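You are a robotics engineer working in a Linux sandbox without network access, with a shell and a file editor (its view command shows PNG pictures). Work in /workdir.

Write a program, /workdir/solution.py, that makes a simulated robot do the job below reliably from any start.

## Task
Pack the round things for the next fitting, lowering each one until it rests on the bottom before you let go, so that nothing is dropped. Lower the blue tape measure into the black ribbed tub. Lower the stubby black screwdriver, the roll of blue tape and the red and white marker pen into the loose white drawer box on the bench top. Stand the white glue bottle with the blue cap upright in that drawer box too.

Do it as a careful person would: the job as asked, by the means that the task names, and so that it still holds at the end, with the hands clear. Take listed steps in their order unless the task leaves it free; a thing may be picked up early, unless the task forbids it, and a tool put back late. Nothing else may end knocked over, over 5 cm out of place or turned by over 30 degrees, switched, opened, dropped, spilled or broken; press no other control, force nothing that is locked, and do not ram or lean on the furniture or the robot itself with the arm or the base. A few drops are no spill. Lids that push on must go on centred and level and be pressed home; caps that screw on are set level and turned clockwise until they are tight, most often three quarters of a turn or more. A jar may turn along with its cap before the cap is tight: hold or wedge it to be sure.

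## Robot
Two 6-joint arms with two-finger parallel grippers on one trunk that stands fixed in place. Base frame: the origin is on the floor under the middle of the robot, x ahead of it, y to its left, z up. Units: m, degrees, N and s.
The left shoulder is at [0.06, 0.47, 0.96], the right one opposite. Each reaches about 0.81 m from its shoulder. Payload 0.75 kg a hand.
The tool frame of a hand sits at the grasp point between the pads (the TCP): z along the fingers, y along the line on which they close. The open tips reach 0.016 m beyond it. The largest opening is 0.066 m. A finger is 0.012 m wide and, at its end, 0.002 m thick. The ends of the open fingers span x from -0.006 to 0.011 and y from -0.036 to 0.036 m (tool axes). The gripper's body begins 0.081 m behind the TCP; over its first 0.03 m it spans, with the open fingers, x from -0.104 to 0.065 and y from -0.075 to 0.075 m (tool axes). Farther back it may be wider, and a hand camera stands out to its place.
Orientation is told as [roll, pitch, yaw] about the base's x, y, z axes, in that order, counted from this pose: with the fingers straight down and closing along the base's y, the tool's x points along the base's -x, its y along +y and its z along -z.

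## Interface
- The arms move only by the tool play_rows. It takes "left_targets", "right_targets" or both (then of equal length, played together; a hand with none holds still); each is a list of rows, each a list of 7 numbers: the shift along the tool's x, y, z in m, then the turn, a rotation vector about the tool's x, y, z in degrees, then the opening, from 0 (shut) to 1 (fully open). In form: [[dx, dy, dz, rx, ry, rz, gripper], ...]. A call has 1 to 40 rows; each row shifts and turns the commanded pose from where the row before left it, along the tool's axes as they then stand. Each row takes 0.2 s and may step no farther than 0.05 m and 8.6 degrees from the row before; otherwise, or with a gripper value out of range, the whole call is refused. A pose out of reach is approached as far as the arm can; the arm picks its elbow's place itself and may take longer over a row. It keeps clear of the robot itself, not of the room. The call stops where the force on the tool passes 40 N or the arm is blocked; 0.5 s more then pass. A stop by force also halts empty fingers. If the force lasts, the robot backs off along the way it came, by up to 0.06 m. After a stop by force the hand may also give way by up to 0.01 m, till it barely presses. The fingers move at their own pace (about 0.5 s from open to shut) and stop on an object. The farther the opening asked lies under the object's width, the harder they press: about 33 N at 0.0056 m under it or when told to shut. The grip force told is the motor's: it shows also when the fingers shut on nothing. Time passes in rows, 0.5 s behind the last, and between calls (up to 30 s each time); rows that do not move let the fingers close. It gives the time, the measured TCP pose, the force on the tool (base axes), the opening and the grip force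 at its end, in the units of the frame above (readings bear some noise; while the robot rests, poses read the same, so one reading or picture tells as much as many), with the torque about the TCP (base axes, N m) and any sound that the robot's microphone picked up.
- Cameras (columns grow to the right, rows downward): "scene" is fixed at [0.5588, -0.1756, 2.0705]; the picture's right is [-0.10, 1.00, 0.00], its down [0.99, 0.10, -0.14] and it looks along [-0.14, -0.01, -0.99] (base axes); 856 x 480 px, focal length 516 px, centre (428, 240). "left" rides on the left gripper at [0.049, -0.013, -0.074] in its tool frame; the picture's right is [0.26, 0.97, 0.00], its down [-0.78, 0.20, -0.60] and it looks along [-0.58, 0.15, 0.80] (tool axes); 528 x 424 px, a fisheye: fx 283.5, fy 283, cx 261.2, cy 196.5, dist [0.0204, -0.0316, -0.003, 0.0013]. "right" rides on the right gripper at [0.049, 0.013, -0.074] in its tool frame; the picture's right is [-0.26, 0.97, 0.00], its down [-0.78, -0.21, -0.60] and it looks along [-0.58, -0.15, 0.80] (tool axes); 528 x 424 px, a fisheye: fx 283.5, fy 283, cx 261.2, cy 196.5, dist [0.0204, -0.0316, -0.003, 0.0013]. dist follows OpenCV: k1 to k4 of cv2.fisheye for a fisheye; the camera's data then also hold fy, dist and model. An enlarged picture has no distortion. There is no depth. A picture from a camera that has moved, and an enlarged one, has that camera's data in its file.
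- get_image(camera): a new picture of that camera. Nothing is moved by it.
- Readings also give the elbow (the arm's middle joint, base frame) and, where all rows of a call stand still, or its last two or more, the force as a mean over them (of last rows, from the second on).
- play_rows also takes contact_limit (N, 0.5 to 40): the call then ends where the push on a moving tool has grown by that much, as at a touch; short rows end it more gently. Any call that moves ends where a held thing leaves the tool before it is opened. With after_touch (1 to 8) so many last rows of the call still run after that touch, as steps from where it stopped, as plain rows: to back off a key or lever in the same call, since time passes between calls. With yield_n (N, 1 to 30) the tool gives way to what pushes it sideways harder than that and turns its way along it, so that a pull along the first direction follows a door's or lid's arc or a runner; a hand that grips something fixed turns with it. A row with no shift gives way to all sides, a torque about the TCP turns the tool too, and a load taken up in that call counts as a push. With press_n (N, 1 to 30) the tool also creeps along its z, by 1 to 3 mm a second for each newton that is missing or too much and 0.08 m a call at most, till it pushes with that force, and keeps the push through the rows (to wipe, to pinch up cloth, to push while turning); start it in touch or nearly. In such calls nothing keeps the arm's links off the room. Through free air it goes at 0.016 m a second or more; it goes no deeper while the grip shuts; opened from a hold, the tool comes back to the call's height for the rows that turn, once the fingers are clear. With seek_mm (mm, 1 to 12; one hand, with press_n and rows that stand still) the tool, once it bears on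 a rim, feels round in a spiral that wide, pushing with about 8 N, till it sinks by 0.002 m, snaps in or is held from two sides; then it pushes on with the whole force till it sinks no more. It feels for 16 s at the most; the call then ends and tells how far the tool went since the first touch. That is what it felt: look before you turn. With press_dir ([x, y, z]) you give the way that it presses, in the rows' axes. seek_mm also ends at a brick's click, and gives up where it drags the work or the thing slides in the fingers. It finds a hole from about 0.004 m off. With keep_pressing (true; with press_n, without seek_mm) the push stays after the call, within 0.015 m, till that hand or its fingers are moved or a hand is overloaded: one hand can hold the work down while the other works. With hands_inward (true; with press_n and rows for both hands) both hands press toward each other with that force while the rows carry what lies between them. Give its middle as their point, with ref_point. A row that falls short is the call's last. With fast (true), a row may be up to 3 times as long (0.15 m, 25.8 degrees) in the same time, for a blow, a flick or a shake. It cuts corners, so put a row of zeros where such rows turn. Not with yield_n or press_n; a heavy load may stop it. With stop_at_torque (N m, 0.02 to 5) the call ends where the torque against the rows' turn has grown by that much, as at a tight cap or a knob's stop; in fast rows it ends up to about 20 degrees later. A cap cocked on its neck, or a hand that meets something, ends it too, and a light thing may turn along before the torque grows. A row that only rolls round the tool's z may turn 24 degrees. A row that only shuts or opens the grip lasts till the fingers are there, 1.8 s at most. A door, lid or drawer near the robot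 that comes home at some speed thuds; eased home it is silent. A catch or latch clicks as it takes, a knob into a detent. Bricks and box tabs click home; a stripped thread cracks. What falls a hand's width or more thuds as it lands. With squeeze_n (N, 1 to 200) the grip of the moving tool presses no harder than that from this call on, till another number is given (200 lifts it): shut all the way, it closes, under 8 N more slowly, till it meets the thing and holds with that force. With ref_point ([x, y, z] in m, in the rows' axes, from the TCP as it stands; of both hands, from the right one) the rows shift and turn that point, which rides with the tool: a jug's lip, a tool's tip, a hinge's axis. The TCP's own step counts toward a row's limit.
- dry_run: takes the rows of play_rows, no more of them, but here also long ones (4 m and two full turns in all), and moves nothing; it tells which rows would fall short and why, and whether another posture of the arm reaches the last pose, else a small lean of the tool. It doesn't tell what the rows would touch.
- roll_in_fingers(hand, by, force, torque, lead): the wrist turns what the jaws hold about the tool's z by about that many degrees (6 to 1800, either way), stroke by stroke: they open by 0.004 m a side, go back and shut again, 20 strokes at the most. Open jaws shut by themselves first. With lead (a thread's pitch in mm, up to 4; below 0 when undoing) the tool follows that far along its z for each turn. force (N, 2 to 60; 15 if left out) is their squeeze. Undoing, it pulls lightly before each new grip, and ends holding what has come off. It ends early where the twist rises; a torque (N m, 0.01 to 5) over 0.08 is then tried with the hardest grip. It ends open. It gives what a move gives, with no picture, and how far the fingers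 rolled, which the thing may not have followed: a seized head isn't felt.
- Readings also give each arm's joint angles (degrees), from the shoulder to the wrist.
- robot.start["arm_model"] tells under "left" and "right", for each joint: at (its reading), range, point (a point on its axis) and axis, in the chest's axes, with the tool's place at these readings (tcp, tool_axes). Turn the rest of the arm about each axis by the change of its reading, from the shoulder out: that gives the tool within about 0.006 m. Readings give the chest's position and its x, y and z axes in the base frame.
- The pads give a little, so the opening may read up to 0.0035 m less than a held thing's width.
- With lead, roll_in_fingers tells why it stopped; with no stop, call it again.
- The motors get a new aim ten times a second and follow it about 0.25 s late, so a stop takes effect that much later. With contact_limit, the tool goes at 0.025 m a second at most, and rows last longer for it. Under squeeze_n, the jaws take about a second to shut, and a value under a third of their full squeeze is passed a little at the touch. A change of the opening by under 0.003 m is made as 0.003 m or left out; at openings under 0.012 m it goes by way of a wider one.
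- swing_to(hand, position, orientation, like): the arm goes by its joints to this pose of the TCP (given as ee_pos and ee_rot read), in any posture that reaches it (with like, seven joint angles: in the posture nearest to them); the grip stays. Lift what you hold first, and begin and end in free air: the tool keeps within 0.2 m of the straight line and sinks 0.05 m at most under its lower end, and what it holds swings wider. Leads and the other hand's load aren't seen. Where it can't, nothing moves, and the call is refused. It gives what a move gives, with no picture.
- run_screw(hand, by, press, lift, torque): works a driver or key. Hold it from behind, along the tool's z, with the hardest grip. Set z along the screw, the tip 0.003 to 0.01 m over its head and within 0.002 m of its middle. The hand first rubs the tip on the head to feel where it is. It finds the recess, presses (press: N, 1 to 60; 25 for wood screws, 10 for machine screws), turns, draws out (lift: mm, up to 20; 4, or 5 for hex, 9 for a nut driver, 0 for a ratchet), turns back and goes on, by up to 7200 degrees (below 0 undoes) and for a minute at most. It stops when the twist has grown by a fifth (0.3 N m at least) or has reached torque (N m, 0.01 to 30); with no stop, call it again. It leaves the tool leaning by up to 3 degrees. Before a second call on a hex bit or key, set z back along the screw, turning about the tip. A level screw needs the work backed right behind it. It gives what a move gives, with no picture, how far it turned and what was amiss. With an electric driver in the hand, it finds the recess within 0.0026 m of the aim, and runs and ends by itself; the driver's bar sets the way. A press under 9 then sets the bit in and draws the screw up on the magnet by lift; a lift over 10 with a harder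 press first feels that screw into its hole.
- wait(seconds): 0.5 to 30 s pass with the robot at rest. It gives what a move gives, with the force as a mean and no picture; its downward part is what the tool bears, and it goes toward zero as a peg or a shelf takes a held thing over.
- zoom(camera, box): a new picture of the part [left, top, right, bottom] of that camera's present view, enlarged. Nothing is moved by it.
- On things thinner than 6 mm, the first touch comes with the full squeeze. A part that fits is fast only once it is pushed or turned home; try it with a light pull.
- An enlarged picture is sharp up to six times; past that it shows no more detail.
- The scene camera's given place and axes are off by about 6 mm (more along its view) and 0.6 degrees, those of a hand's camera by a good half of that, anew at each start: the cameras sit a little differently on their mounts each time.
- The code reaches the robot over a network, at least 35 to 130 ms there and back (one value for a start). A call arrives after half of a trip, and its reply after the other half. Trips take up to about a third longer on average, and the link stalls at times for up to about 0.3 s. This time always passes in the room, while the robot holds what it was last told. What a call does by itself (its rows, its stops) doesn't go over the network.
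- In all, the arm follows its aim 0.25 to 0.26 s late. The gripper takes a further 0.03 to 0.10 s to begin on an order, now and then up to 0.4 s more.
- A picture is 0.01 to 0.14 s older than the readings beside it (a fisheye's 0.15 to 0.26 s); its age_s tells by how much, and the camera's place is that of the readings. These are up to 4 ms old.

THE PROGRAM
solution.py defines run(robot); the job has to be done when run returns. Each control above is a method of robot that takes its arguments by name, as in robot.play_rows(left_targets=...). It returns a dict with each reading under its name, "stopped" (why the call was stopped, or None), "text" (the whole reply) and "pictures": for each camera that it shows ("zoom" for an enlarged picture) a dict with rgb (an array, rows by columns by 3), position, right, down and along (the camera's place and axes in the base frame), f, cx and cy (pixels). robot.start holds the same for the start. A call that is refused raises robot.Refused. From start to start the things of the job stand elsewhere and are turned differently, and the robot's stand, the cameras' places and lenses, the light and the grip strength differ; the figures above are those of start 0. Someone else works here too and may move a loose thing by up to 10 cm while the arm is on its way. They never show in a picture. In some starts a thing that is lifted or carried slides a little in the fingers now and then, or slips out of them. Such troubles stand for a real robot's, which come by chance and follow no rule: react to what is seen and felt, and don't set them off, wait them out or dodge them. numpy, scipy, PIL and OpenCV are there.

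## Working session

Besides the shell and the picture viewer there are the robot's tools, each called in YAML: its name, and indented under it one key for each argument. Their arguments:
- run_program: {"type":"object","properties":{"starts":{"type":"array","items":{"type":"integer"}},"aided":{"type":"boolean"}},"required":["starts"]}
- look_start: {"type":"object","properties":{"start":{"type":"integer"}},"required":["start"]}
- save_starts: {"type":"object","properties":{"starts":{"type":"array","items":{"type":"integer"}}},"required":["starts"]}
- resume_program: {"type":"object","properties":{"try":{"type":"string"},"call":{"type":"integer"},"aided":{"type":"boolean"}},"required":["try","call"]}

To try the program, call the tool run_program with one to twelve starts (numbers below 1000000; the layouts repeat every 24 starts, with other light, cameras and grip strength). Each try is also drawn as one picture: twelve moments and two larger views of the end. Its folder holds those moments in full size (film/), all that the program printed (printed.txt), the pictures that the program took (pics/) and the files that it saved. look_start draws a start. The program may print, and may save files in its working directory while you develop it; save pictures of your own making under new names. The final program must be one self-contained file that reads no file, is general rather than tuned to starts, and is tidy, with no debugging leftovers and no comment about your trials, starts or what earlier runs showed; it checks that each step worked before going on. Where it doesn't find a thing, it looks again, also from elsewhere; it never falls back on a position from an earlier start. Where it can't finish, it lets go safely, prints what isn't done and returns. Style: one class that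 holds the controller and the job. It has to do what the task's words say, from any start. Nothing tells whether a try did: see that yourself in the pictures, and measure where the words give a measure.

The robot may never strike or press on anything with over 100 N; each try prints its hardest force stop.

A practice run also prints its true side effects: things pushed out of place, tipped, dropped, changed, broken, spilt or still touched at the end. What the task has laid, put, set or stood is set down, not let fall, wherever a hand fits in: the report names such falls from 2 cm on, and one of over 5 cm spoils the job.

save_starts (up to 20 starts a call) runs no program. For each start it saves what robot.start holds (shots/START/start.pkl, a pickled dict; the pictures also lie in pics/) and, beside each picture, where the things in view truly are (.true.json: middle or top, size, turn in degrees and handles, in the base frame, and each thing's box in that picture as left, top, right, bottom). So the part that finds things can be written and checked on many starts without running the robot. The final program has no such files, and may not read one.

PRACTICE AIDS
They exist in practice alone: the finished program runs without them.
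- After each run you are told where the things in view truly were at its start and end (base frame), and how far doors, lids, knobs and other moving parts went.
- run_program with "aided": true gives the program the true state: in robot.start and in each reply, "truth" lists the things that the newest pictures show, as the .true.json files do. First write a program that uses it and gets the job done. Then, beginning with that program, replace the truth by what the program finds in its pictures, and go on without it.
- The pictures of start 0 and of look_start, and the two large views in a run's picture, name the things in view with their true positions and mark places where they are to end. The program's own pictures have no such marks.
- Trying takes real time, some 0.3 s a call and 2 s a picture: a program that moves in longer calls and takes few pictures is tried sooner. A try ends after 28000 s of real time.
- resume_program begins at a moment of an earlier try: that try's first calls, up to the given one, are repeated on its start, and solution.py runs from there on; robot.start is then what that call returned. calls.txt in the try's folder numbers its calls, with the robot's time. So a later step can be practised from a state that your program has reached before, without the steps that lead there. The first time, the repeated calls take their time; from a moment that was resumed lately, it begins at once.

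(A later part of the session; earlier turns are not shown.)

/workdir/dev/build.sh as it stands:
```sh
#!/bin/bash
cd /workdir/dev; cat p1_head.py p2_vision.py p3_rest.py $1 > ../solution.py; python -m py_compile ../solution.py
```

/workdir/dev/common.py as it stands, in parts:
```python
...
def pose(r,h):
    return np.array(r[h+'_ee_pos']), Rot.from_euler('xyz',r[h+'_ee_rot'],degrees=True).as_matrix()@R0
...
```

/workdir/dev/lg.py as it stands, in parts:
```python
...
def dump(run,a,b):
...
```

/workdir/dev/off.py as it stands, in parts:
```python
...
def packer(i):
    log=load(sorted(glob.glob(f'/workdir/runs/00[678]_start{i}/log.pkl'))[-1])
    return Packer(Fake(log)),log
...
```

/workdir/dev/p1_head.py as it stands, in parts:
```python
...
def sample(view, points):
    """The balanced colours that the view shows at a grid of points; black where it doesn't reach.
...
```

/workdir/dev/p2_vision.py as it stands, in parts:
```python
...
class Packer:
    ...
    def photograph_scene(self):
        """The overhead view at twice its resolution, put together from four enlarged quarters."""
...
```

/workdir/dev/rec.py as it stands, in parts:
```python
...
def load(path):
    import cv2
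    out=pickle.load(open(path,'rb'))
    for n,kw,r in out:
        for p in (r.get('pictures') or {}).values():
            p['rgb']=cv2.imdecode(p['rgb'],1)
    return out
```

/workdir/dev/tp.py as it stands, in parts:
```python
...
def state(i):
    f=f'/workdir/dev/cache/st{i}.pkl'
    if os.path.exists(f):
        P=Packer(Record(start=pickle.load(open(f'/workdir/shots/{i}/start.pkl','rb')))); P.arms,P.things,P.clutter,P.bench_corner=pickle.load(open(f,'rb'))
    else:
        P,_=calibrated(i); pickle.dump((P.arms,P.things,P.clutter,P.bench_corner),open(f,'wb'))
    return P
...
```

View /workdir/viz/l6_l10.png

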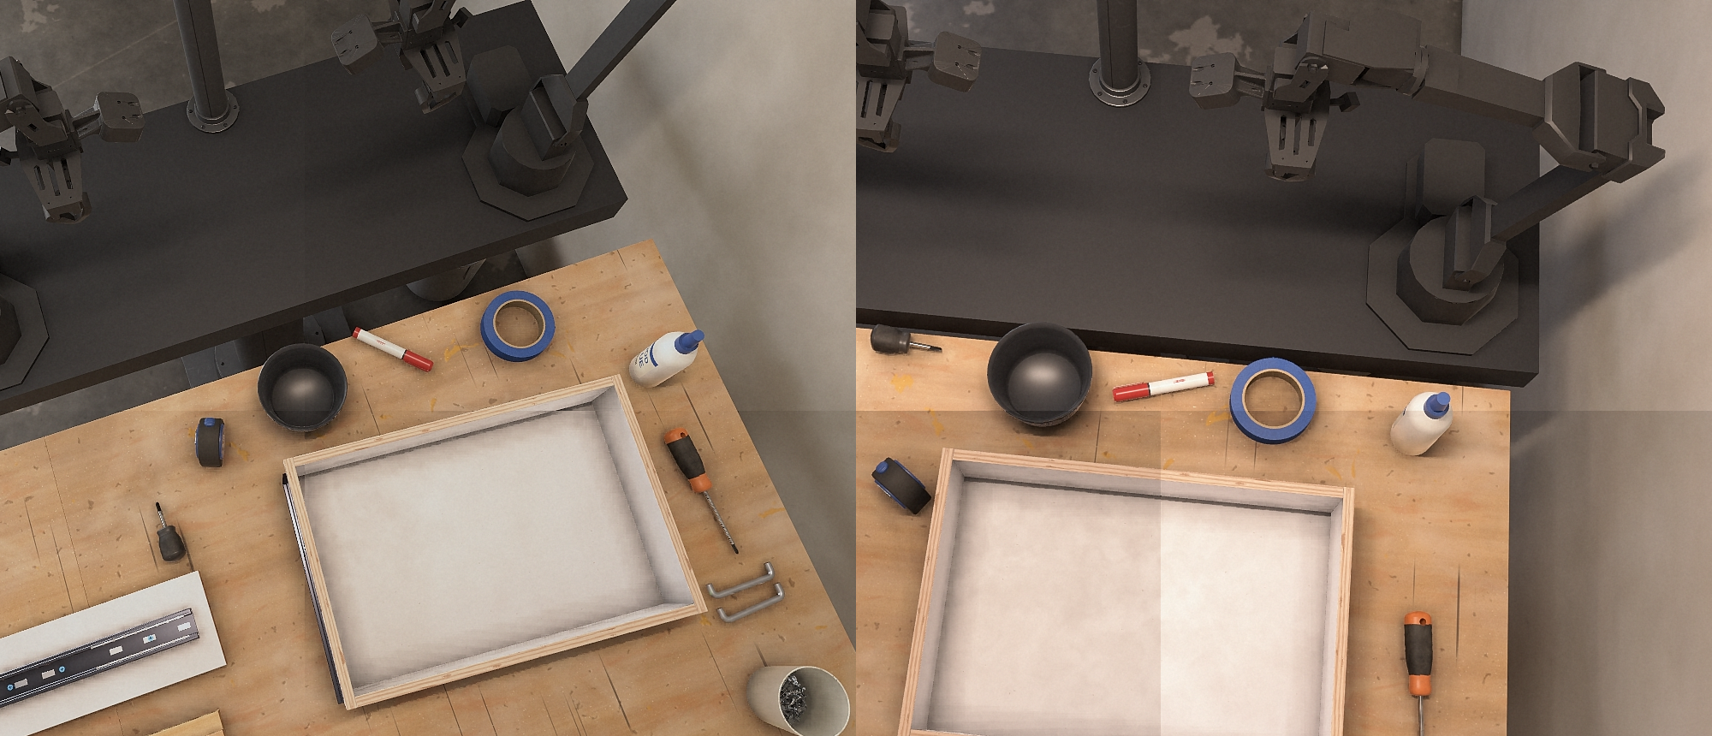

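```bash
cd /workdir/dev; cp ../solution.py final_v1.py; ./build.sh tail_dev.py; cat mc2.py | head -60; cat plat.py | head -40
```

```text
"""how often does a shove leave a thing without any pick?"""
from tp import *
from multiprocessing import Pool
cv2.setNumThreads(1)
def shoved(i,name,seed,margin=0.004):
    P=state(i); rng=np.random.default_rng([i,list(JOB).index(name),seed])
    for n in JOB:
        if n==name: break
        if n!='tape measure': P.things.pop(n); P.tries[n]=99
        else: P.things[n]=Record(name=n,pose=P.things['tub'].pose@shift(z=TUB_FLOOR),way=0,support=FLOOR['tub']); P.lowered.add(n)
    th=P.things.pop(name); ter=P.terrain(); room=cv2.distanceTransform((ter.heights==0).astype(np.uint8),cv2.DIST_L2,5)*CELL
    for k in range(300):
        r=rng.uniform(0.06,0.1); a=rng.uniform(0,2*np.pi); m=th.pose[:3,3]
        at=lambda f:shift(f*r*np.cos(a),f*r*np.sin(a))@shift(*m)@turn(2,f*yaw)@shift(*-m)@th.pose
        yaw=rng.normal(0,8*DEG); pose=at(1); pts=carry(pose,outline_points(name))
        gap=min(room[cells_of(carry(at(f),outline_points(name)))].min() for f in (0.5,0.75,1))
        if gap>=margin and P.bench_margin(pts).min()>0.005 and P.depth_in_box(pts).max()<0:
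            th.pose=pose; break
    P.things[name]=th
    return P,room[cells_of(carry(th.pose,outline_points(name)))].min()
def pickable(P,name,ter):
    for g in grips_on(name,True):
        for arm in P.arms.values():
            if np.isfinite(P.best_pick(arm,g,ter).cost): return True
    return False
def one(a):
    P,gap=shoved(*a); name=a[1]; P.delays[name]=4
    if pickable(P,name,P.terrain(without=name)): return a,gap,'ok'
    keep=P.things; P.things={name:keep[name]}; P.clutter=P.clutter&False
    return a,gap,'tight' if pickable(P,name,P.terrain(without=name)) else 'far'
if __name__=='__main__':
    jobs=[(i,n,s) for i in range(24) for n in JOB for s in range(int(sys.argv[1]))]
    res=Pool(2).map(one,jobs); pickle.dump(res,open('cache/mc2.pkl','wb'))
    for n in JOB: print(n,{k:sum(r[0][1]==n and r[2]==k for r in res) for k in('ok','tight','far')})
from common import *
outs=[]
for i in (1,2,9,10,12,3):
    sc=pickle.load(open(f'/workdir/shots/{i}/start.pkl','rb'))['pictures']['scene']
    X,Y=np.meshgrid(np.arange(0.05,0.30,0.001),np.arange(-0.68,-0.18,0.001),indexing='ij')
    uv=(project(sc,np.stack([X,Y,0*X+0.88],-1))-0.5).astype(np.float32)
    im=cv2.remap(sc['rgb'],uv[...,0],uv[...,1],cv2.INTER_CUBIC); im=(255*np.clip(im/130.,0,1)**0.7).astype(np.uint8)
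    for x in (0.14,0.16,0.18,0.2):
        cv2.line(im,(0,int((x-.05)*1000+.5)),(500,int((x-.05)*1000+.5)),(255,0,0),1) if x in(0.14,0.2) else cv2.line(im,(200,int((x-.05)*1000+.5)),(260,int((x-.05)*1000+.5)),(255,255,0),1)
    cv2.putText(im,str(i)+str(np.round(sc['position'],2)),(0,15),0,0.5,(255,0,0),1)
    outs.append(im)
cv2.imwrite('/workdir/viz/p.png',np.vstack([np.hstack(outs[:3]),np.hstack(outs[3:])])[...,::-1])
```

run_program:
  starts: [60006,60010]

```text
start 60006: the program ran to its end; ended at 1225 s after 519 calls; force stops 0; side effects: stubby tipped; stubby is still touched; stubby was dropped, not set down; stubby screwdriver was let fall 28 cm into its place; picture: runs/045_start60006/film.png
truly, at the start (base frame, m): tape measure middle [0.348, -0.174, 0.853], turned 159.0 degrees; ribbed tub middle [0.322, -0.018, 0.855], turned -161.0 degrees; stubby screwdriver middle [0.454, -0.279, 0.836], turned -176.0 degrees; drawer box middle [0.615, 0.157, 0.87], turned 86.0 degrees; masking tape middle [0.324, 0.343, 0.832], turned 156.0 degrees; marker pen middle [0.296, 0.142, 0.829], turned 45.0 degrees; glue bottle middle [0.457, 0.512, 0.902], turned -49.0 degrees; glue bottle cap middle [0.457, 0.512, 0.976], turned -49.0 degrees; side panel middle [0.595, -0.45, 0.835], turned -90.0 degrees
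truly, at the end (base frame, m): tape measure middle [0.318, -0.017, 0.857], turned -16.0 degrees; ribbed tub middle [0.322, -0.018, 0.855], turned -161.0 degrees; stubby screwdriver middle [0.077, -0.235, 0.845], turned 77.0 degrees; drawer box middle [0.615, 0.157, 0.87], turned 86.0 degrees; masking tape middle [0.559, 0.158, 0.84], turned 87.0 degrees; marker pen middle [0.568, 0.303, 0.837], turned 59.0 degrees; glue bottle middle [0.623, 0.261, 0.91], turned -85.0 degrees
truly, parts that move: first runner screw slides from 0 (shut) to 12 (open) mm: 0 at the start, 0 to 0 on the way, 0 at the end; left release lever of the drawer box slides from 0 (shut) to 4 (open) mm: -0 at the start, -0 to -0 on the way, -0 at the end; second runner screw slides from 0 (shut) to 12 (open) mm: 0 at the start, 0 to 0 on the way, 0 at the end; third runner screw slides from 0 (shut) to 12 (open) mm: 0 at the start, 0 to 0 on the way, 0 at the end; first nail slides from 0 (shut) to 14 (open) mm: 0 at the start, 0 to 0 on the way, 0 at the end; drill chuck turns from 0 (shut) to 360 (open) degrees: 0 at the start, 0 to 0 on the way, 0 at the end; right release lever of the drawer box slides from 0 (shut) to 4 (open) mm: -0 at the start, -0 to -0 on the way, -0 at the end
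Trouble: the screwdriver can't be reached
Trouble: something is in the way of the right hand
Trouble: the screwdriver has slipped out of the fingers
Trouble: the screwdriver can't be reached
Trouble: the screwdriver can't be reached
Trouble: the screwdriver can't be reached
Trouble: the screwdriver can't be reached
Trouble: the screwdriver can't be reached
Not done: the screwdriver is not seen to rest properly in the box.

start 60010: the program ran to its end; ended at 408 s after 229 calls; force stops 0; side effects: none; picture: runs/045_start60010/film.png
truly, at the start (base frame, m): tape measure middle [0.415, -0.214, 0.853], turned -125.0 degrees; ribbed tub middle [0.259, -0.051, 0.855], turned 80.0 degrees; stubby screwdriver middle [0.219, -0.241, 0.836], turned 87.0 degrees; drawer box middle [0.55, 0.1, 0.87], turned -90.0 degrees; masking tape middle [0.251, 0.252, 0.832], turned -85.0 degrees; marker pen middle [0.243, 0.106, 0.829], turned -73.0 degrees; glue bottle middle [0.276, 0.439, 0.902], turned -72.0 degrees; glue bottle cap middle [0.276, 0.439, 0.976], turned -72.0 degrees
truly, at the end (base frame, m): tape measure middle [0.259, -0.052, 0.857], turned 166.0 degrees; ribbed tub middle [0.259, -0.051, 0.855], turned 80.0 degrees; stubby screwdriver middle [0.493, -0.052, 0.844], turned -91.0 degrees; drawer box middle [0.55, 0.1, 0.87], turned -90.0 degrees; masking tape middle [0.478, 0.125, 0.84], turned -95.0 degrees; marker pen middle [0.505, 0.241, 0.837], turned -45.0 degrees; glue bottle middle [0.595, 0.26, 0.91], turned -151.0 degrees
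truly, parts that move: first runner screw slides from 0 (shut) to 12 (open) mm: 0 at the start, 0 to 0 on the way, 0 at the end; second runner screw slides from 0 (shut) to 12 (open) mm: 0 at the start, 0 to 0 on the way, 0 at the end; third runner screw slides from 0 (shut) to 12 (open) mm: 0 at the start, 0 to 0 on the way, 0 at the end; right release lever of the drawer box slides from 0 (shut) to 4 (open) mm: -0 at the start, -0 to -0 on the way, -0 at the end; first nail slides from 0 (shut) to 14 (open) mm: 0 at the start, 0 to 0 on the way, 0 at the end; drill chuck turns from 0 (shut) to 360 (open) degrees: 0 at the start, 0 to 0 on the way, 0 at the end; drill battery release button turns from 0 (shut) to 12 (open) degrees: -0 at the start, -0 to -0 on the way, -0 at the end; drill trigger slides from 0 (shut) to 8 (open) mm: -0 at the start, -0 to -0 on the way, -0 at the end
Trouble: the screwdriver can't be reached
```

```bash
cd /workdir; cut -c1-190 runs/045_start60006/notes.txt | head -60; echo; cut -c1-190 runs/045_start60010/notes.txt | grep -E "plan|picked|!!"; cat dev/rec.py; cat dev/tp.py | head -50
```

```text
[9 9s] survey {'box': 0.0, 'tape r': 0.97, 'marker': 0.91, 'tape m': 0.84, 'screwd': 0.79, 'glue b': 0.77, 'tub': 0.7}
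[31 66s] plan tape measure right tub cost 1.2 lean 0 [ 0.355 -0.179  0.867] [ 0.325 -0.022  0.824]
[42 77s] descended [ 0.2 -0.1 -0.8] [2.4, 0.8, 5.7]
[44 82s] picked 0.0314 28.1
[52 96s] descended [ 0.6 -0.3 -1.2] [1.1, 3.0, 2.2]
[62 110s] rests [-0.3  0.7 -1. ] [2.9, 5.4, -1.3]
[70 119s] survey {'box': 0.0, 'tape r': 1.05, 'marker': 0.99, 'screwd': 0.86, 'glue b': 0.85, 'tub': 0.81, 'tape m': 0.0}
[70 119s] !! plan the screwdriver can't be reached
[74 119s] survey {'box': 0.0, 'tape r': 1.05, 'marker': 0.98, 'screwd': 0.85, 'glue b': 0.85, 'tub': 0.81, 'tape m': 0.0}
[74 119s] plan screwdriver right bench cost 14.0 lean 41 [ 0.433 -0.28   0.842] [0.28  0.21  0.836]
[85 178s] descended [-0.3  0.4 -0. ] [-1.0, -0.7, 3.5]
[95 196s] picked 0.0059 3.2
[101 208s] !! descend something is in the way of the right hand
[101 208s] !! put_down something is in the way of the right hand
[106 212s] survey {'box': 0.0, 'tape r': 1.05, 'marker': 0.99, 'glue b': 0.85, 'tub': 0.81, 'tape m': 0.0}
[106 212s] plan held screwdriver bench
[108 243s] !! put_down the screwdriver has slipped out of the fingers
[113 247s] survey {'box': 0.0, 'tape r': 1.05, 'marker': 0.99, 'glue b': 0.85, 'tub': 0.81, 'tape m': 0.0}
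[113 247s] !! search ['screwdriver']
[143 316s] !! still missing []
[143 316s] !! plan the screwdriver can't be reached
[147 316s] survey {'box': 0.0, 'tape r': 1.05, 'marker': 0.99, 'glue b': 0.85, 'tub': 0.81, 'tape m': 0.0}
[147 316s] !! search ['screwdriver']
[177 414s] !! still missing []
[177 414s] plan tape roll left box cost 4.8 lean 12 [0.284 0.364 0.843] [0.556 0.16  0.828]
[188 456s] descended [0.6 0.5 0.1] [1.7, -3.1, 7.9]
[190 460s] picked 0.0155 23.7
[198 472s] descended [-0.4 -0.4 -0.3] [4.9, -2.9, 5.3]
[208 484s] rests [ 0.6 -1.9 -1. ] [3.6, -2.5, 0.2]
[216 495s] survey {'box': 0.0, 'tape r': 1.0, 'marker': 0.99, 'glue b': 0.85, 'tub': 0.81, 'tape m': 0.0}
[216 495s] !! search ['screwdriver']
[246 563s] !! still missing []
[246 563s] plan marker left box cost 4.6 lean 0 [0.296 0.137 0.838] [0.565 0.304 0.837]
[257 599s] descended [ 0.5 -0.8  0.9] [1.7, -3.1, 6.6]
[259 604s] picked 0.0155 30.1
[267 616s] descended [-0.  -0.8 -0.6] [5.1, -2.6, 6.0]
[277 628s] rests [ 0.5 -0.9 -0.9] [-0.4, 0.9, 1.3]
[285 640s] survey {'box': 0.0, 'tape r': 1.01, 'marker': 0.92, 'glue b': 0.85, 'tub': 0.81, 'tape m': 0.0}
[285 640s] !! search ['screwdriver']
[315 709s] !! still missing []
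[315 709s] !! plan the screwdriver can't be reached
[319 709s] survey {'box': 0.0, 'tape r': 1.01, 'marker': 0.92, 'glue b': 0.84, 'tub': 0.81, 'tape m': 0.0}
[319 709s] !! search ['screwdriver']
[349 805s] !! still missing []
[349 805s] !! plan the screwdriver can't be reached
[353 805s] survey {'box': 0.0, 'tape r': 1.01, 'marker': 0.92, 'glue b': 0.84, 'tub': 0.81, 'tape m': 0.0}
[353 805s] !! search ['screwdriver']
[383 899s] !! still missing []
[383 899s] !! plan the screwdriver can't be reached
[387 899s] survey {'box': 0.0, 'tape r': 1.01, 'marker': 0.92, 'glue b': 0.84, 'tub': 0.81, 'tape m': 0.0}
[387 899s] !! search ['screwdriver']
[417 993s] !! still missing []
[417 993s] !! plan the screwdriver can't be reached
[421 993s] survey {'box': 0.0, 'tape r': 1.0, 'marker': 0.92, 'glue b': 0.85, 'tub': 0.81, 'tape m': 0.0}
[421 993s] !! search ['screwdriver']
[451 1089s] !! still missing []
[451 1089s] plan glue bottle left box cost 0.0 lean 30 [0.451 0.509 0.966] [0.623 0.264 0.828]
[462 1117s] descended [-0.   0.9  0. ] [1.9, 0.9, 7.3]
[464 1122s] picked 0.0278 17.9
[472 1134s] descended [-0.5 -1.7 -2.3] [25.6, -11.1, 2.1]

[31 65s] plan tape measure right tub cost 1.9 lean 14 [ 0.412 -0.229  0.869] [ 0.252 -0.066  0.824]
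[45 81s] picked 0.0316 32.0
[71 114s] !! plan the screwdriver can't be reached
[75 114s] plan screwdriver right box cost 9.6 lean 14 [ 0.217 -0.228  0.841] [ 0.489 -0.069  0.844]
[88 184s] picked 0.005 30.8
[114 222s] plan tape roll left box cost 0.3 lean 0 [0.243 0.286 0.842] [0.477 0.111 0.828]
[127 259s] picked 0.0174 22.4
[152 290s] plan marker left box cost 0.3 lean 0 [0.242 0.09  0.838] [0.501 0.231 0.837]
[165 317s] picked 0.0154 32.6
[192 350s] plan glue bottle left box cost 0.0 lean 30 [0.273 0.427 0.966] [0.597 0.243 0.828]
[205 374s] picked 0.0278 19.6
import pickle, time, traceback
class Rec:
    """dev only: proxy that logs calls and replies"""
    def __init__(s, robot):
        s._r=robot; s.start=robot.start; s.Refused=robot.Refused; s.log=[('start',{},robot.start)]
    def __getattr__(s,n):
        f=getattr(s._r,n)
        def g(**kw):
            r=f(**kw); s.log.append((n,kw,r)); return r
        return g
    def save(s):
        import cv2
        out=[]
        for n,kw,r in s.log:
            r=dict(r)
            if r.get('pictures'):
                r['pictures']={c:{**p,'rgb':cv2.imencode('.png',p['rgb'])[1]} for c,p in r['pictures'].items()}
            out.append((n,kw,r))
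        pickle.dump(out,open('log.pkl','wb'))
def load(path):
    import cv2
    out=pickle.load(open(path,'rb'))
    for n,kw,r in out:
        for p in (r.get('pictures') or {}).values():
            p['rgb']=cv2.imdecode(p['rgb'],1)
    return out
from off import *
def state(i):
    f=f'/workdir/dev/cache/st{i}.pkl'
    if os.path.exists(f):
        P=Packer(Record(start=pickle.load(open(f'/workdir/shots/{i}/start.pkl','rb')))); P.arms,P.things,P.clutter,P.bench_corner=pickle.load(open(f,'rb'))
    else:
        P,_=calibrated(i); pickle.dump((P.arms,P.things,P.clutter,P.bench_corner),open(f,'wb'))
    return P
def lean(t): return np.arccos(-t[2,2])/DEG
def sim(P,verbose=True):
    s=''; t=time.time(); ok=True
    for name in JOB:
        for k in range(3):
            try: p=P.plan(name)
            except RuntimeError as e: s+=f'| {name[:6]} FAIL'; ok=False; break
            ter=P.terrain(without=name); g=p.pick.grip; tool=p.pose@np.linalg.inv(g.pose)
            gp=clearance(ter,P.swept_points(p.arm,p.pick.tool,P.body_points(None,p.pick.opening))); gl=clearance(ter,P.swept_points(p.arm,tool,P.body_points(g,P.let_go_opening(g))))
            s+=f"|{name[:6:5] if k==0 else '>'} {p.arm.hand[0]} l{lean(p.pick.tool):.0f} g{gp*1e3:.0f},{gl*1e3:.0f} e{inverse(p.arm.true,p.pick.tool)[2]/DEG:.0f},{inverse(p.arm.true,tool)[2]/DEG:.0f} "
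            P.things[name]=Record(name=name,pose=p.pose,way=0,support=p.pose[2,3]-SHAPES[name].rests[0][2,3])
            if p.destination!='bench': break
            P.relays[name]+=1
    return ok,s+f'{time.time()-t:.0f}s'
if __name__=='__main__':
  for i in (list(map(int,sys.argv[1:])) or range(24)):
    print(f'{i:2d}',sim(state(i))[1],flush=True)
```

```bash
cd /workdir/dev; python - <<'E'
from rec import load
for d,a,b in (('045_start60006',84,109),('045_start60010',83,90)):
    log=load(f'/workdir/runs/{d}/log.pkl'); print(d)
    for i in range(a,b):
        n,k,r=log[i]
        if 'right_width' in r: print(i,n,r['clock'],r['right_width'],r['right_grip_force'],r['right_ee_pos'],k.get('squeeze_n'),[round(x[-1],3) for x in k.get('right_targets',[])][:8],(r.get('stopped') or '')[:80])
E
```

```text
045_start60006
85 play_rows 185.0 0.0059 4.1 [0.4192, -0.2701, 0.842] 30 [0.332, 0.249, 0.166, 0.083, 0.0, 0.0, 0.0] 
86 play_rows 186.2 0.0059 4.0 [0.4192, -0.2701, 0.8419] None [0.0, 0.0, 0.0] 
87 play_rows 187.4 0.0059 3.5 [0.4192, -0.2701, 0.8418] None [0.0, 0.0, 0.0] 
88 play_rows 188.6 0.0059 4.1 [0.4192, -0.2701, 0.8418] None [0.0, 0.0, 0.0] 
89 play_rows 189.8 0.0059 3.5 [0.4192, -0.2701, 0.8417] None [0.0, 0.0, 0.0] 
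90 play_rows 191.1 0.0059 4.0 [0.4192, -0.2701, 0.8417] None [0.0, 0.0, 0.0] 
91 play_rows 192.3 0.0059 3.9 [0.4192, -0.2701, 0.8416] None [0.0, 0.0, 0.0] 
92 play_rows 193.5 0.0059 3.7 [0.4192, -0.2701, 0.8416] None [0.0, 0.0, 0.0] 
93 play_rows 194.7 0.0059 3.9 [0.4192, -0.2701, 0.8415] None [0.0, 0.0, 0.0] 
94 play_rows 196.5 0.0059 3.2 [0.421, -0.2687, 0.8757] None [0.0, 0.0, 0.0, 0.0, 0.0, 0.0] 
95 play_rows 199.0 0.0048 30.3 [0.4217, -0.2697, 1.003] None [0.0, 0.0, 0.0, 0.0, 0.0, 0.0, 0.0, 0.0] 
96 play_rows 203.0 0.003 29.7 [0.2679, 0.1944, 1.0013] None [0.0, 0.0, 0.0, 0.0, 0.0, 0.0, 0.0, 0.0] 
97 play_rows 205.0 0.0026 30.1 [0.2652, 0.1988, 0.9171] None [0.0, 0.0, 0.0, 0.0, 0.0, 0.0, 0.0] 
100 play_rows 207.6 0.0026 30.0 [0.2653, 0.2002, 0.9167] None [0.0, 0.0, 0.0, 0.0, 0.0, 0.0] 
101 play_rows 211.6 0.0026 30.5 [0.0667, -0.09, 1.1882] None [0.0, 0.0, 0.0, 0.0, 0.0, 0.0, 0.0, 0.0] 
106 play_rows 241.7 0.0026 30.4 [0.2624, 0.1941, 0.9155] None [0.0, 0.0, 0.0, 0.0, 0.0, 0.0, 0.0, 0.0] 
107 play_rows 242.9 0.0022 30.0 [0.263, 0.1982, 0.9148] None [0.0, 0.0, 0.0] 
108 play_rows 247.1 0.0022 29.9 [0.0655, -0.218, 1.1435] None [0.0, 0.0, 0.0, 0.0, 0.0, 0.0, 0.0, 0.0] 
045_start60010
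84 play_rows 179.2 0.0193 0.1 [0.2206, -0.2116, 0.8419] None [0.288, 0.288, 0.288] 
86 play_rows 181.7 0.005 30.6 [0.2207, -0.2119, 0.8402] 30 [0.234, 0.175, 0.117, 0.058, 0.0, 0.0, 0.0] 
87 play_rows 183.5 0.005 30.8 [0.221, -0.2109, 0.8728] None [0.0, 0.0, 0.0, 0.0, 0.0, 0.0] 
88 play_rows 185.9 0.005 30.3 [0.2207, -0.2106, 0.9993] None [0.0, 0.0, 0.0, 0.0, 0.0, 0.0, 0.0, 0.0] 
89 play_rows 192.1 0.0051 30.4 [0.4884, -0.0815, 0.9967] None [0.0, 0.0, 0.0, 0.0, 0.0, 0.0, 0.0, 0.0] 
```

```bash
cd /workdir/dev; cat > gf2.py <<'E'
import pickle,glob,re,sys
from multiprocessing import Pool
def one(f):
    try: log=pickle.load(open(f,'rb'))
    except Exception: return []
    out=[]
    for i,(n,k,r) in enumerate(log):
        if n=='play_rows' and k.get('squeeze_n'):
            h='left' if 'left_targets' in k else 'right'
            seq=[]
            for n2,k2,r2 in log[i:i+14]:
                if h+'_width' in r2 and n2=='play_rows': seq.append((round(r2['clock']-r['clock'],1),r2[h+'_width'],r2[h+'_grip_force']))
            out.append((f.split('/')[-2],i,k['squeeze_n'],round(k[h+'_targets'][0][-1]*66*6/5/1*5/4*4/5,1),seq))
    return out
if __name__=='__main__':
    fs=sorted(f for f in glob.glob('/workdir/runs/*/log.pkl') if int(f.split('/')[-2][:3])>=20)
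    res=[x for r in Pool(2).map(one,fs) for x in r]; pickle.dump(res,open('cache/gf2.pkl','wb'))
    print(len(fs),len(res))
    for d,i,s,o,seq in res:
        if seq[0][2]<0.6*s or seq[0][1]<0.008: print(d,i,s,[(t,round(w*1e3,1),round(g)) for t,w,g in seq[:11]])
E
python gf2.py
```

```text
101 553
021_start179 1175 20 [(0.0, 0.0, 0), (1.8, 65.9, 0), (4.0, 65.9, 0), (8.6, 65.9, 0), (11.4, 65.9, 0), (14.8, 65.9, 0), (18.6, 65.9, 0)]
021_start179 1214 20 [(0.0, 0.0, 7), (1.8, 65.9, 0), (3.9, 65.9, 0), (8.5, 65.9, 0), (11.4, 65.9, 0), (14.8, 65.9, 0), (18.5, 65.9, 0)]
021_start179 1285 20 [(0.0, 0.0, 5), (2.2, 65.9, 0), (4.4, 65.9, 0), (9.0, 65.9, 0), (11.8, 65.9, 0), (15.2, 65.9, 0), (19.0, 65.9, 0)]
021_start179 1324 20 [(0.0, 0.0, 5), (2.2, 65.9, 0), (4.4, 65.9, 0), (9.0, 65.9, 0), (11.9, 65.9, 0), (15.3, 65.9, 0), (19.1, 65.9, 0)]
021_start179 1395 20 [(0.0, 0.0, 4), (1.8, 65.9, 0), (4.1, 65.9, 0), (8.8, 65.9, 0), (11.6, 65.9, 0), (14.9, 65.9, 0), (18.7, 65.9, 0)]
022_start0 74 30 [(0.0, 5.0, 33), (1.7, 5.0, 33), (3.7, 5.0, 33), (7.9, 5.0, 33), (10.2, 5.0, 33), (11.6, 5.0, 33), (13.2, 5.0, 33), (14.5, 5.0, 33), (15.5, 5.0, 33), (16.7, 5.0, 33), (17.8, 5.0, 33)]
022_start11 75 30 [(0.0, 5.9, 4), (1.7, 5.9, 4), (3.9, 5.3, 33), (7.4, 0.0, 26), (13.1, 0.0, 25), (21.3, 0.0, 26), (24.7, 0.0, 26)]
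022_start11 116 30 [(0.0, 0.0, 26), (2.1, 0.0, 26), (3.6, 0.0, 26), (7.6, 0.0, 26), (15.7, 65.7, 0), (19.1, 65.7, 0), (22.9, 65.7, 0)]
022_start11 154 30 [(0.0, 0.0, 26), (2.2, 0.0, 26), (3.6, 0.0, 26), (7.5, 0.0, 26), (15.5, 65.9, 0), (19.0, 65.9, 0), (22.8, 65.9, 0)]
022_start11 192 30 [(0.0, 0.0, 26), (2.2, 0.0, 26), (3.6, 0.0, 26), (7.5, 0.0, 26), (15.2, 65.7, 0), (18.6, 65.7, 0), (22.4, 65.7, 0)]
022_start11 230 30 [(0.0, 0.0, 23), (2.2, 0.0, 23), (3.5, 0.0, 24), (7.5, 0.0, 23), (14.8, 65.9, 0), (18.2, 65.9, 0), (22.0, 65.9, 0)]
022_start11 268 30 [(0.0, 0.0, 26), (2.0, 0.0, 26), (3.3, 0.0, 26), (7.3, 0.0, 26), (15.1, 65.7, 0), (18.5, 65.7, 0), (22.3, 65.7, 0)]
022_start11 306 30 [(0.0, 0.0, 26), (2.2, 0.0, 26), (3.5, 0.0, 26), (7.5, 0.0, 26), (15.4, 65.9, 0), (18.8, 65.9, 0), (22.6, 65.9, 0)]
022_start11 344 30 [(0.0, 0.0, 26), (2.2, 0.0, 26), (3.5, 0.0, 26), (7.5, 0.0, 26), (21.3, 39.1, 0), (23.6, 39.1, 0), (25.0, 39.1, 0), (26.4, 39.1, 0)]
025_start5 218 30 [(0.0, 5.4, 26), (1.9, 5.4, 26), (4.1, 5.4, 27), (7.5, 5.4, 26), (9.2, 5.4, 26), (11.3, 5.4, 27), (12.2, 5.4, 26), (13.2, 5.4, 26), (14.3, 5.4, 26), (15.3, 5.4, 26), (16.3, 5.4, 27)]
034_start3006 79 30 [(0.0, 5.1, 33), (1.7, 5.1, 33), (4.1, 5.1, 33), (8.1, 5.1, 33), (10.1, 5.1, 33), (11.8, 5.1, 33), (13.0, 5.1, 33), (13.9, 5.1, 33), (15.1, 5.1, 33), (16.3, 5.1, 33), (17.2, 5.1, 33)]
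034_start3010 299 30 [(0.0, 5.2, 28), (1.8, 5.2, 28), (4.3, 5.2, 28), (10.4, 5.2, 28), (11.7, 5.2, 27), (14.5, 5.2, 28), (16.1, 5.2, 28), (17.7, 5.2, 28), (18.9, 5.2, 28), (20.5, 5.2, 28), (21.5, 5.2, 27)]
037_start154 80 30 [(0.0, 5.3, 22), (1.8, 5.3, 22), (4.3, 5.3, 22), (10.6, 5.3, 22), (11.9, 5.3, 22), (14.6, 5.3, 22), (16.3, 5.3, 22), (18.0, 5.3, 23), (19.2, 5.3, 22), (20.9, 5.3, 22), (21.9, 5.3, 22)]
039_start50022 85 30 [(0.0, 4.9, 34), (1.8, 4.9, 34), (4.3, 4.9, 32), (8.3, 4.9, 33), (10.3, 4.9, 33), (12.1, 4.9, 33), (13.1, 4.9, 33), (14.4, 4.9, 33), (15.9, 4.9, 33), (17.0, 4.9, 33), (18.0, 4.9, 33)]
045_start60006 85 30 [(0.0, 5.9, 4), (1.2, 5.9, 4), (2.4, 5.9, 4), (3.6, 5.9, 4), (4.8, 5.9, 4), (6.1, 5.9, 4), (7.3, 5.9, 4), (8.5, 5.9, 4), (9.7, 5.9, 4), (11.5, 5.9, 3), (14.0, 4.8, 30)]
045_start60010 86 30 [(0.0, 5.0, 31), (1.8, 5.0, 31), (4.2, 5.0, 30), (10.4, 5.1, 30), (11.6, 5.1, 31), (14.1, 5.1, 30), (15.6, 5.1, 31), (17.2, 5.1, 31), (18.2, 5.1, 31), (19.4, 5.1, 30), (20.5, 5.1, 31)]
```

```bash
cd /workdir; sed -n 80,88p runs/045_start60006/calls.txt; cat > solution.py <<'E'
def run(robot):
    def go(openings, **k):
        r = robot.play_rows(right_targets=[[0,0,0,0,0,0,o] for o in openings], **k)
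        print(k, [round(o,2) for o in openings], r['clock'], r['right_width'], r['right_grip_force'], r['stopped'], flush=True)
        if r['right_grip_force'] < 15 and openings[-1] == 0: print(r['text'][:600])
    ramp=[0.332, 0.249, 0.166, 0.083, 0.0, 0.0, 0.0]
    go(ramp, squeeze_n=30); go([0]*3)
    go([0]*3, squeeze_n=200); go([0]*3)
    for s in (30,200,30,200,25,200,30):
        go([0.2,0.41,0.41,0.41])
        go(ramp, squeeze_n=s)
E
cd dev; cat > plat2.py <<'E'
from tp import *
prof=[]
for i in range(24):
    P,log=packer(i); sc=P.photograph_scene(); S=state(i)
    l,r=S.arms['left'].true.shoulder,S.arms['right'].true.shoulder
    ys=np.linspace(-0.25,0.25,101); x0=np.interp(ys,[r[1],l[1]],[r[0],l[0]]); xs=np.arange(0.06,0.16,0.0005)
    pts=np.stack(np.broadcast_arrays(x0[None]+xs[:,None],ys[None],0.83),-1)
    im=sample(sc,pts); g=np.median(im[...,1],1); prof.append(g/np.median(g[:40]))
    d=np.abs(np.gradient(cv2.GaussianBlur(np.log(g+3)[:,None],(0,0),1.5)[:,0]))
    k=np.flatnonzero(d>0.012)
    print(i,np.round([l[0],r[0]],4),np.round(sc.pose[:3,3],2),'first edge at shoulder +',xs[k[0]].round(4) if len(k) else None,np.round(prof[-1][90:150:5],2))
E
python plat2.py
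```

```text
80 174.8 s get_image
81 176.2 s play_rows
82 176.3 s get_image
83 177.6 s play_rows
84 177.7 s get_image
85 185.0 s play_rows
86 186.2 s play_rows
87 187.4 s play_rows
88 188.6 s play_rows
0 [0.0583 0.0599] [ 0.56 -0.18  2.07] first edge at shoulder + 0.116 [1.08 1.1  1.1  1.1  1.12 0.98 0.83 0.85 0.85 0.85 0.87 0.85]
1 [0.0569 0.0616] [0.82 0.11 1.93] first edge at shoulder + 0.109 [1.02 1.04 0.98 0.54 0.54 0.54 0.54 0.54 0.54 0.54 0.54 0.54]
2 [0.0677 0.0709] [0.47 0.14 1.99] first edge at shoulder + 0.1085 [1.05 1.08 0.91 0.74 0.75 0.75 0.75 0.76 0.76 0.79 0.78 0.79]
3 [0.0524 0.0744] [ 0.63 -0.34  2.05] first edge at shoulder + 0.1145 [1.03 1.04 1.05 1.06 1.03 0.7  0.65 0.65 0.65 0.65 0.65 0.66]
4 [0.0454 0.0506] [0.56 0.05 1.99] first edge at shoulder + 0.117 [0.94 0.94 0.95 0.97 0.97 0.97 0.53 0.47 0.45 0.44 0.41 0.38]
5 [0.0597 0.0643] [ 0.63 -0.29  2.07] first edge at shoulder + 0.113 [1.03 1.03 1.03 1.03 0.91 0.84 0.84 0.85 0.85 0.85 0.85 0.85]
6 [0.0783 0.0719] [ 0.57 -0.02  1.96] first edge at shoulder + 0.1095 [1.05 1.06 1.05 0.62 0.65 0.66 0.66 0.63 0.65 0.65 0.65 0.63]
7 [0.065  0.0679] [0.58 0.25 1.93] first edge at shoulder + 0.112 [1.02 1.   1.   1.05 0.57 0.41 0.43 0.41 0.41 0.41 0.41 0.43]
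8 [0.0608 0.0599] [0.53 0.02 1.94] first edge at shoulder + 0.1125 [1.05 1.05 1.07 1.11 0.72 0.75 0.75 0.75 0.75 0.75 0.74 0.75]
9 [0.0584 0.0531] [0.82 0.22 1.95] first edge at shoulder + 0.1135 [1.02 1.02 1.02 1.04 0.88 0.53 0.55 0.55 0.55 0.55 0.55 0.55]
10 [0.065  0.0737] [0.81 0.16 2.21] first edge at shoulder + 0.114 [0.99 0.97 0.97 0.96 0.92 0.62 0.57 0.55 0.54 0.52 0.5  0.47]
11 [0.0505 0.0524] [0.71 0.1  1.92] first edge at shoulder + 0.114 [1.   1.   1.02 1.02 0.96 0.72 0.72 0.74 0.72 0.74 0.74 0.74]
12 [0.057  0.0531] [0.47 0.04 1.98] first edge at shoulder + 0.116 [1.03 1.05 1.05 1.05 1.07 0.95 0.84 0.84 0.84 0.84 0.84 0.8 ]
13 [0.0552 0.0433] [ 0.64 -0.02  2.02] first edge at shoulder + 0.118 [1.08 1.06 1.08 1.08 1.09 1.11 0.92 0.49 0.51 0.51 0.51 0.53]
14 [0.0484 0.0564] [ 0.72 -0.32  2.24] first edge at shoulder + 0.1115 [0.97 0.98 0.98 0.97 0.51 0.55 0.54 0.53 0.48 0.45 0.42 0.4 ]
15 [0.0704 0.0744] [0.55 0.03 1.93] first edge at shoulder + 0.11 [1.01 1.03 1.04 0.7  0.66 0.64 0.66 0.67 0.66 0.66 0.64 0.63]
16 [0.06   0.0754] [ 0.76 -0.07  1.93] first edge at shoulder + 0.109 [1.02 1.02 0.95 0.75 0.61 0.61 0.61 0.61 0.61 0.61 0.61 0.61]
17 [0.0708 0.0546] [ 0.62 -0.    2.02] first edge at shoulder + 0.1055 [1.06 0.83 0.63 0.65 0.65 0.63 0.65 0.65 0.65 0.65 0.67 0.98]
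18 [0.0451 0.0635] [ 0.65 -0.22  2.05] first edge at shoulder + 0.1155 [1.06 1.06 1.07 1.08 1.11 1.   0.78 0.73 0.73 0.73 0.73 0.73]
19 [0.0558 0.0672] [ 0.51 -0.3   1.96] first edge at shoulder + 0.114 [0.97 0.99 0.99 1.02 0.95 0.69 0.67 0.67 0.65 0.61 0.58 0.55]
20 [0.0485 0.0481] [ 0.78 -0.05  1.94] first edge at shoulder + 0.1075 [1.02 1.06 0.49 0.49 0.49 0.48 0.46 0.44 0.43 0.4  0.38 0.35]
21 [0.0639 0.0569] [0.53 0.11 2.01] first edge at shoulder + 0.1115 [0.95 0.97 0.97 0.9  0.57 0.57 0.55 0.52 0.5  0.47 0.48 0.67]
22 [0.0487 0.0459] [0.59 0.16 1.94] first edge at shoulder + 0.1145 [0.96 0.98 1.   0.98 1.   0.5  0.52 0.5  0.46 0.46 0.4  0.38]
23 [0.0656 0.062 ] [0.56 0.09 1.96] first edge at shoulder + 0.111 [1.08 1.06 1.08 0.94 0.72 0.72 0.72 0.72 0.72 0.72 0.72 0.7 ]
```

resume_program:
  try: "045_start60006"
  call: 84

```text
start 60006: the program ran to its end; ended at 223 s after 18 calls; force stops 0; side effects: stubby is still touched; picture: runs/046_start60006/film.png
truly, at the start (base frame, m): tape measure middle [0.348, -0.174, 0.853], turned 159.0 degrees; ribbed tub middle [0.322, -0.018, 0.855], turned -161.0 degrees; stubby screwdriver middle [0.454, -0.279, 0.836], turned -176.0 degrees; drawer box middle [0.615, 0.157, 0.87], turned 86.0 degrees; masking tape middle [0.324, 0.343, 0.832], turned 156.0 degrees; marker pen middle [0.296, 0.142, 0.829], turned 45.0 degrees; glue bottle middle [0.457, 0.512, 0.902], turned -49.0 degrees; glue bottle cap middle [0.457, 0.512, 0.976], turned -49.0 degrees; side panel middle [0.595, -0.45, 0.835], turned -90.0 degrees
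truly, at the end (base frame, m): tape measure middle [0.318, -0.017, 0.857], turned -16.0 degrees; ribbed tub middle [0.322, -0.018, 0.855], turned -161.0 degrees; stubby screwdriver middle [0.454, -0.28, 0.836], turned -175.0 degrees; drawer box middle [0.615, 0.157, 0.87], turned 86.0 degrees; masking tape middle [0.324, 0.343, 0.832], turned 156.0 degrees; marker pen middle [0.296, 0.142, 0.829], turned 45.0 degrees; glue bottle middle [0.457, 0.512, 0.902], turned -49.0 degrees; left release lever of the drawer box middle [0.558, -0.098, 0.846], slid to -0.0 (shut 0.0, open 0.004); side panel middle [0.595, -0.45, 0.835], turned -90.0 degrees; cleat middle [0.76, -0.44, 0.834], turned -90.0 degrees
truly, parts that move: left release lever of the drawer box slides from 0 (shut) to 4 (open) mm: -0 at the start, -0 to -0 on the way, -0 at the end
es: [91.7, -19.8, 0.0, 94.4, -2.6, 104.2, -0.9]
left_elbow: [0.0612, 0.5161, 1.262]
right_ee_pos: [0.4194, -0.27, 0.8419]
right_ee_rot: [-12.9, -38.9, 13.2]
right_wrist_force: [-0.9, -1.0, 3.4]
right_mean force: [-1.26, -0.39, 3.52]
right_wrist_torque: [0.11, 0.1, 0.02]
right_width: 0.0059
right_grip_force: 3.9
right_joint angles: [43.2, 15.2, 0.0, 1
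{} [0, 0, 0] 188.5 0.0059 3.8 None
clock: 188.5
left_ee_pos: [0.0613, 0.222, 1.1428]
left_ee_rot: [2.5, -1.3, -91.9]
left_wrist_force: [-0.4, -0.9, -0.6]
left_mean force: [-0.07, -0.2, 0.04]
left_wrist_torque: [0.03, 0.03, 0.01]
left_width: 0.0659
left_grip_force: 0.0
left_joint angles: [91.7, -19.8, 0.0, 94.4, -2.6, 104.2, -0.9]
left_elbow: [0.0612, 0.5161, 1.262]
right_ee_pos: [0.4193, -0.27, 0.8419]
right_ee_rot: [-12.9, -38.9, 13.2]
right_wrist_force: [-1.7, 0.3, 3.6]
right_mean force: [-1.21, -0.65, 3.59]
right_wrist_torque: [0.06, 0.06, 0.03]
right_width: 0.0059
right_grip_force: 3.8
right_joint angles: [43.2, 15.2, 0.0, 
{} [0.2, 0.41, 0.41, 0.41] 189.9 0.0266 0.1 None
{'squeeze_n': 30} [0.33, 0.25, 0.17, 0.08, 0.0, 0.0, 0.0] 192.2 0.0052 29.4 None
{} [0.2, 0.41, 0.41, 0.41] 194.8 0.0266 0.0 None
{'squeeze_n': 200} [0.33, 0.25, 0.17, 0.08, 0.0, 0.0, 0.0] 197.2 0.0052 29.9 None
{} [0.2, 0.41, 0.41, 0.41] 199.2 0.027 0.1 None
{'squeeze_n': 30} [0.33, 0.25, 0.17, 0.08, 0.0, 0.0, 0.0] 201.6 0.0052 26.3 None
{} [0.2, 0.41, 0.41, 0.41] 203.2 0.0266 0.1 None
{'squeeze_n': 200} [0.33, 0.25, 0.17, 0.08, 0.0, 0.0, 0.0] 205.9 0.0052 30.2 None
{} [0.2, 0.41, 0.41, 0.41] 207.7 0.0274 0.1 None
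{'squeeze_n': 25} [0.33, 0.25, 0.17, 0.08, 0.0, 0.0, 0.0] 210.1 0.0052 27.9 None
{} [0.2, 0.41, 0.41, 0.41] 212.4 0.0274 0.0 None
{'squeeze_n': 200} [0.33, 0.25, 0.17, 0.08, 0.0, 0.0, 0.0] 219.2 0.0059 3.5 None
clock: 219.2
left_ee_pos: [0.0613, 0.222, 1.1429]
left_ee_rot: [2.5, -1.3, -91.9]
left_wrist_force: [0.1, -0.1, -0.5]
left_mean force: [-0.05, -0.16, 0.04]
left_wrist_torque: [-0.01, -0.02, -0.01]
left_width: 0.0659
left_grip_force: 0.1
left_joint angles: [91.7, -19.8, 0.0, 94.4, -2.6, 104.2, -0.8]
left_elbow: [0.0612, 0.5161, 1.262]
right_ee_pos: [0.4189, -0.2705, 0.8416]
right_ee_rot: [-13.3, -38.3, 13.7]
right_wrist_force: [-1.0, 0.4, 0.2]
right_mean force: [-0.33, 0.67, -0.06]
right_wrist_torque: [-0.15, -0.08, -0.06]
right_width: 0.0059
right_grip_force: 3.5
right_joint angles: [43.0, 15.
{} [0.2, 0.41, 0.41, 0.41] 220.8 0.027 0.0 None
{'squeeze_n': 30} [0.33, 0.25, 0.17, 0.08, 0.0, 0.0, 0.0] 223.0 0.0052 26.9 None
```

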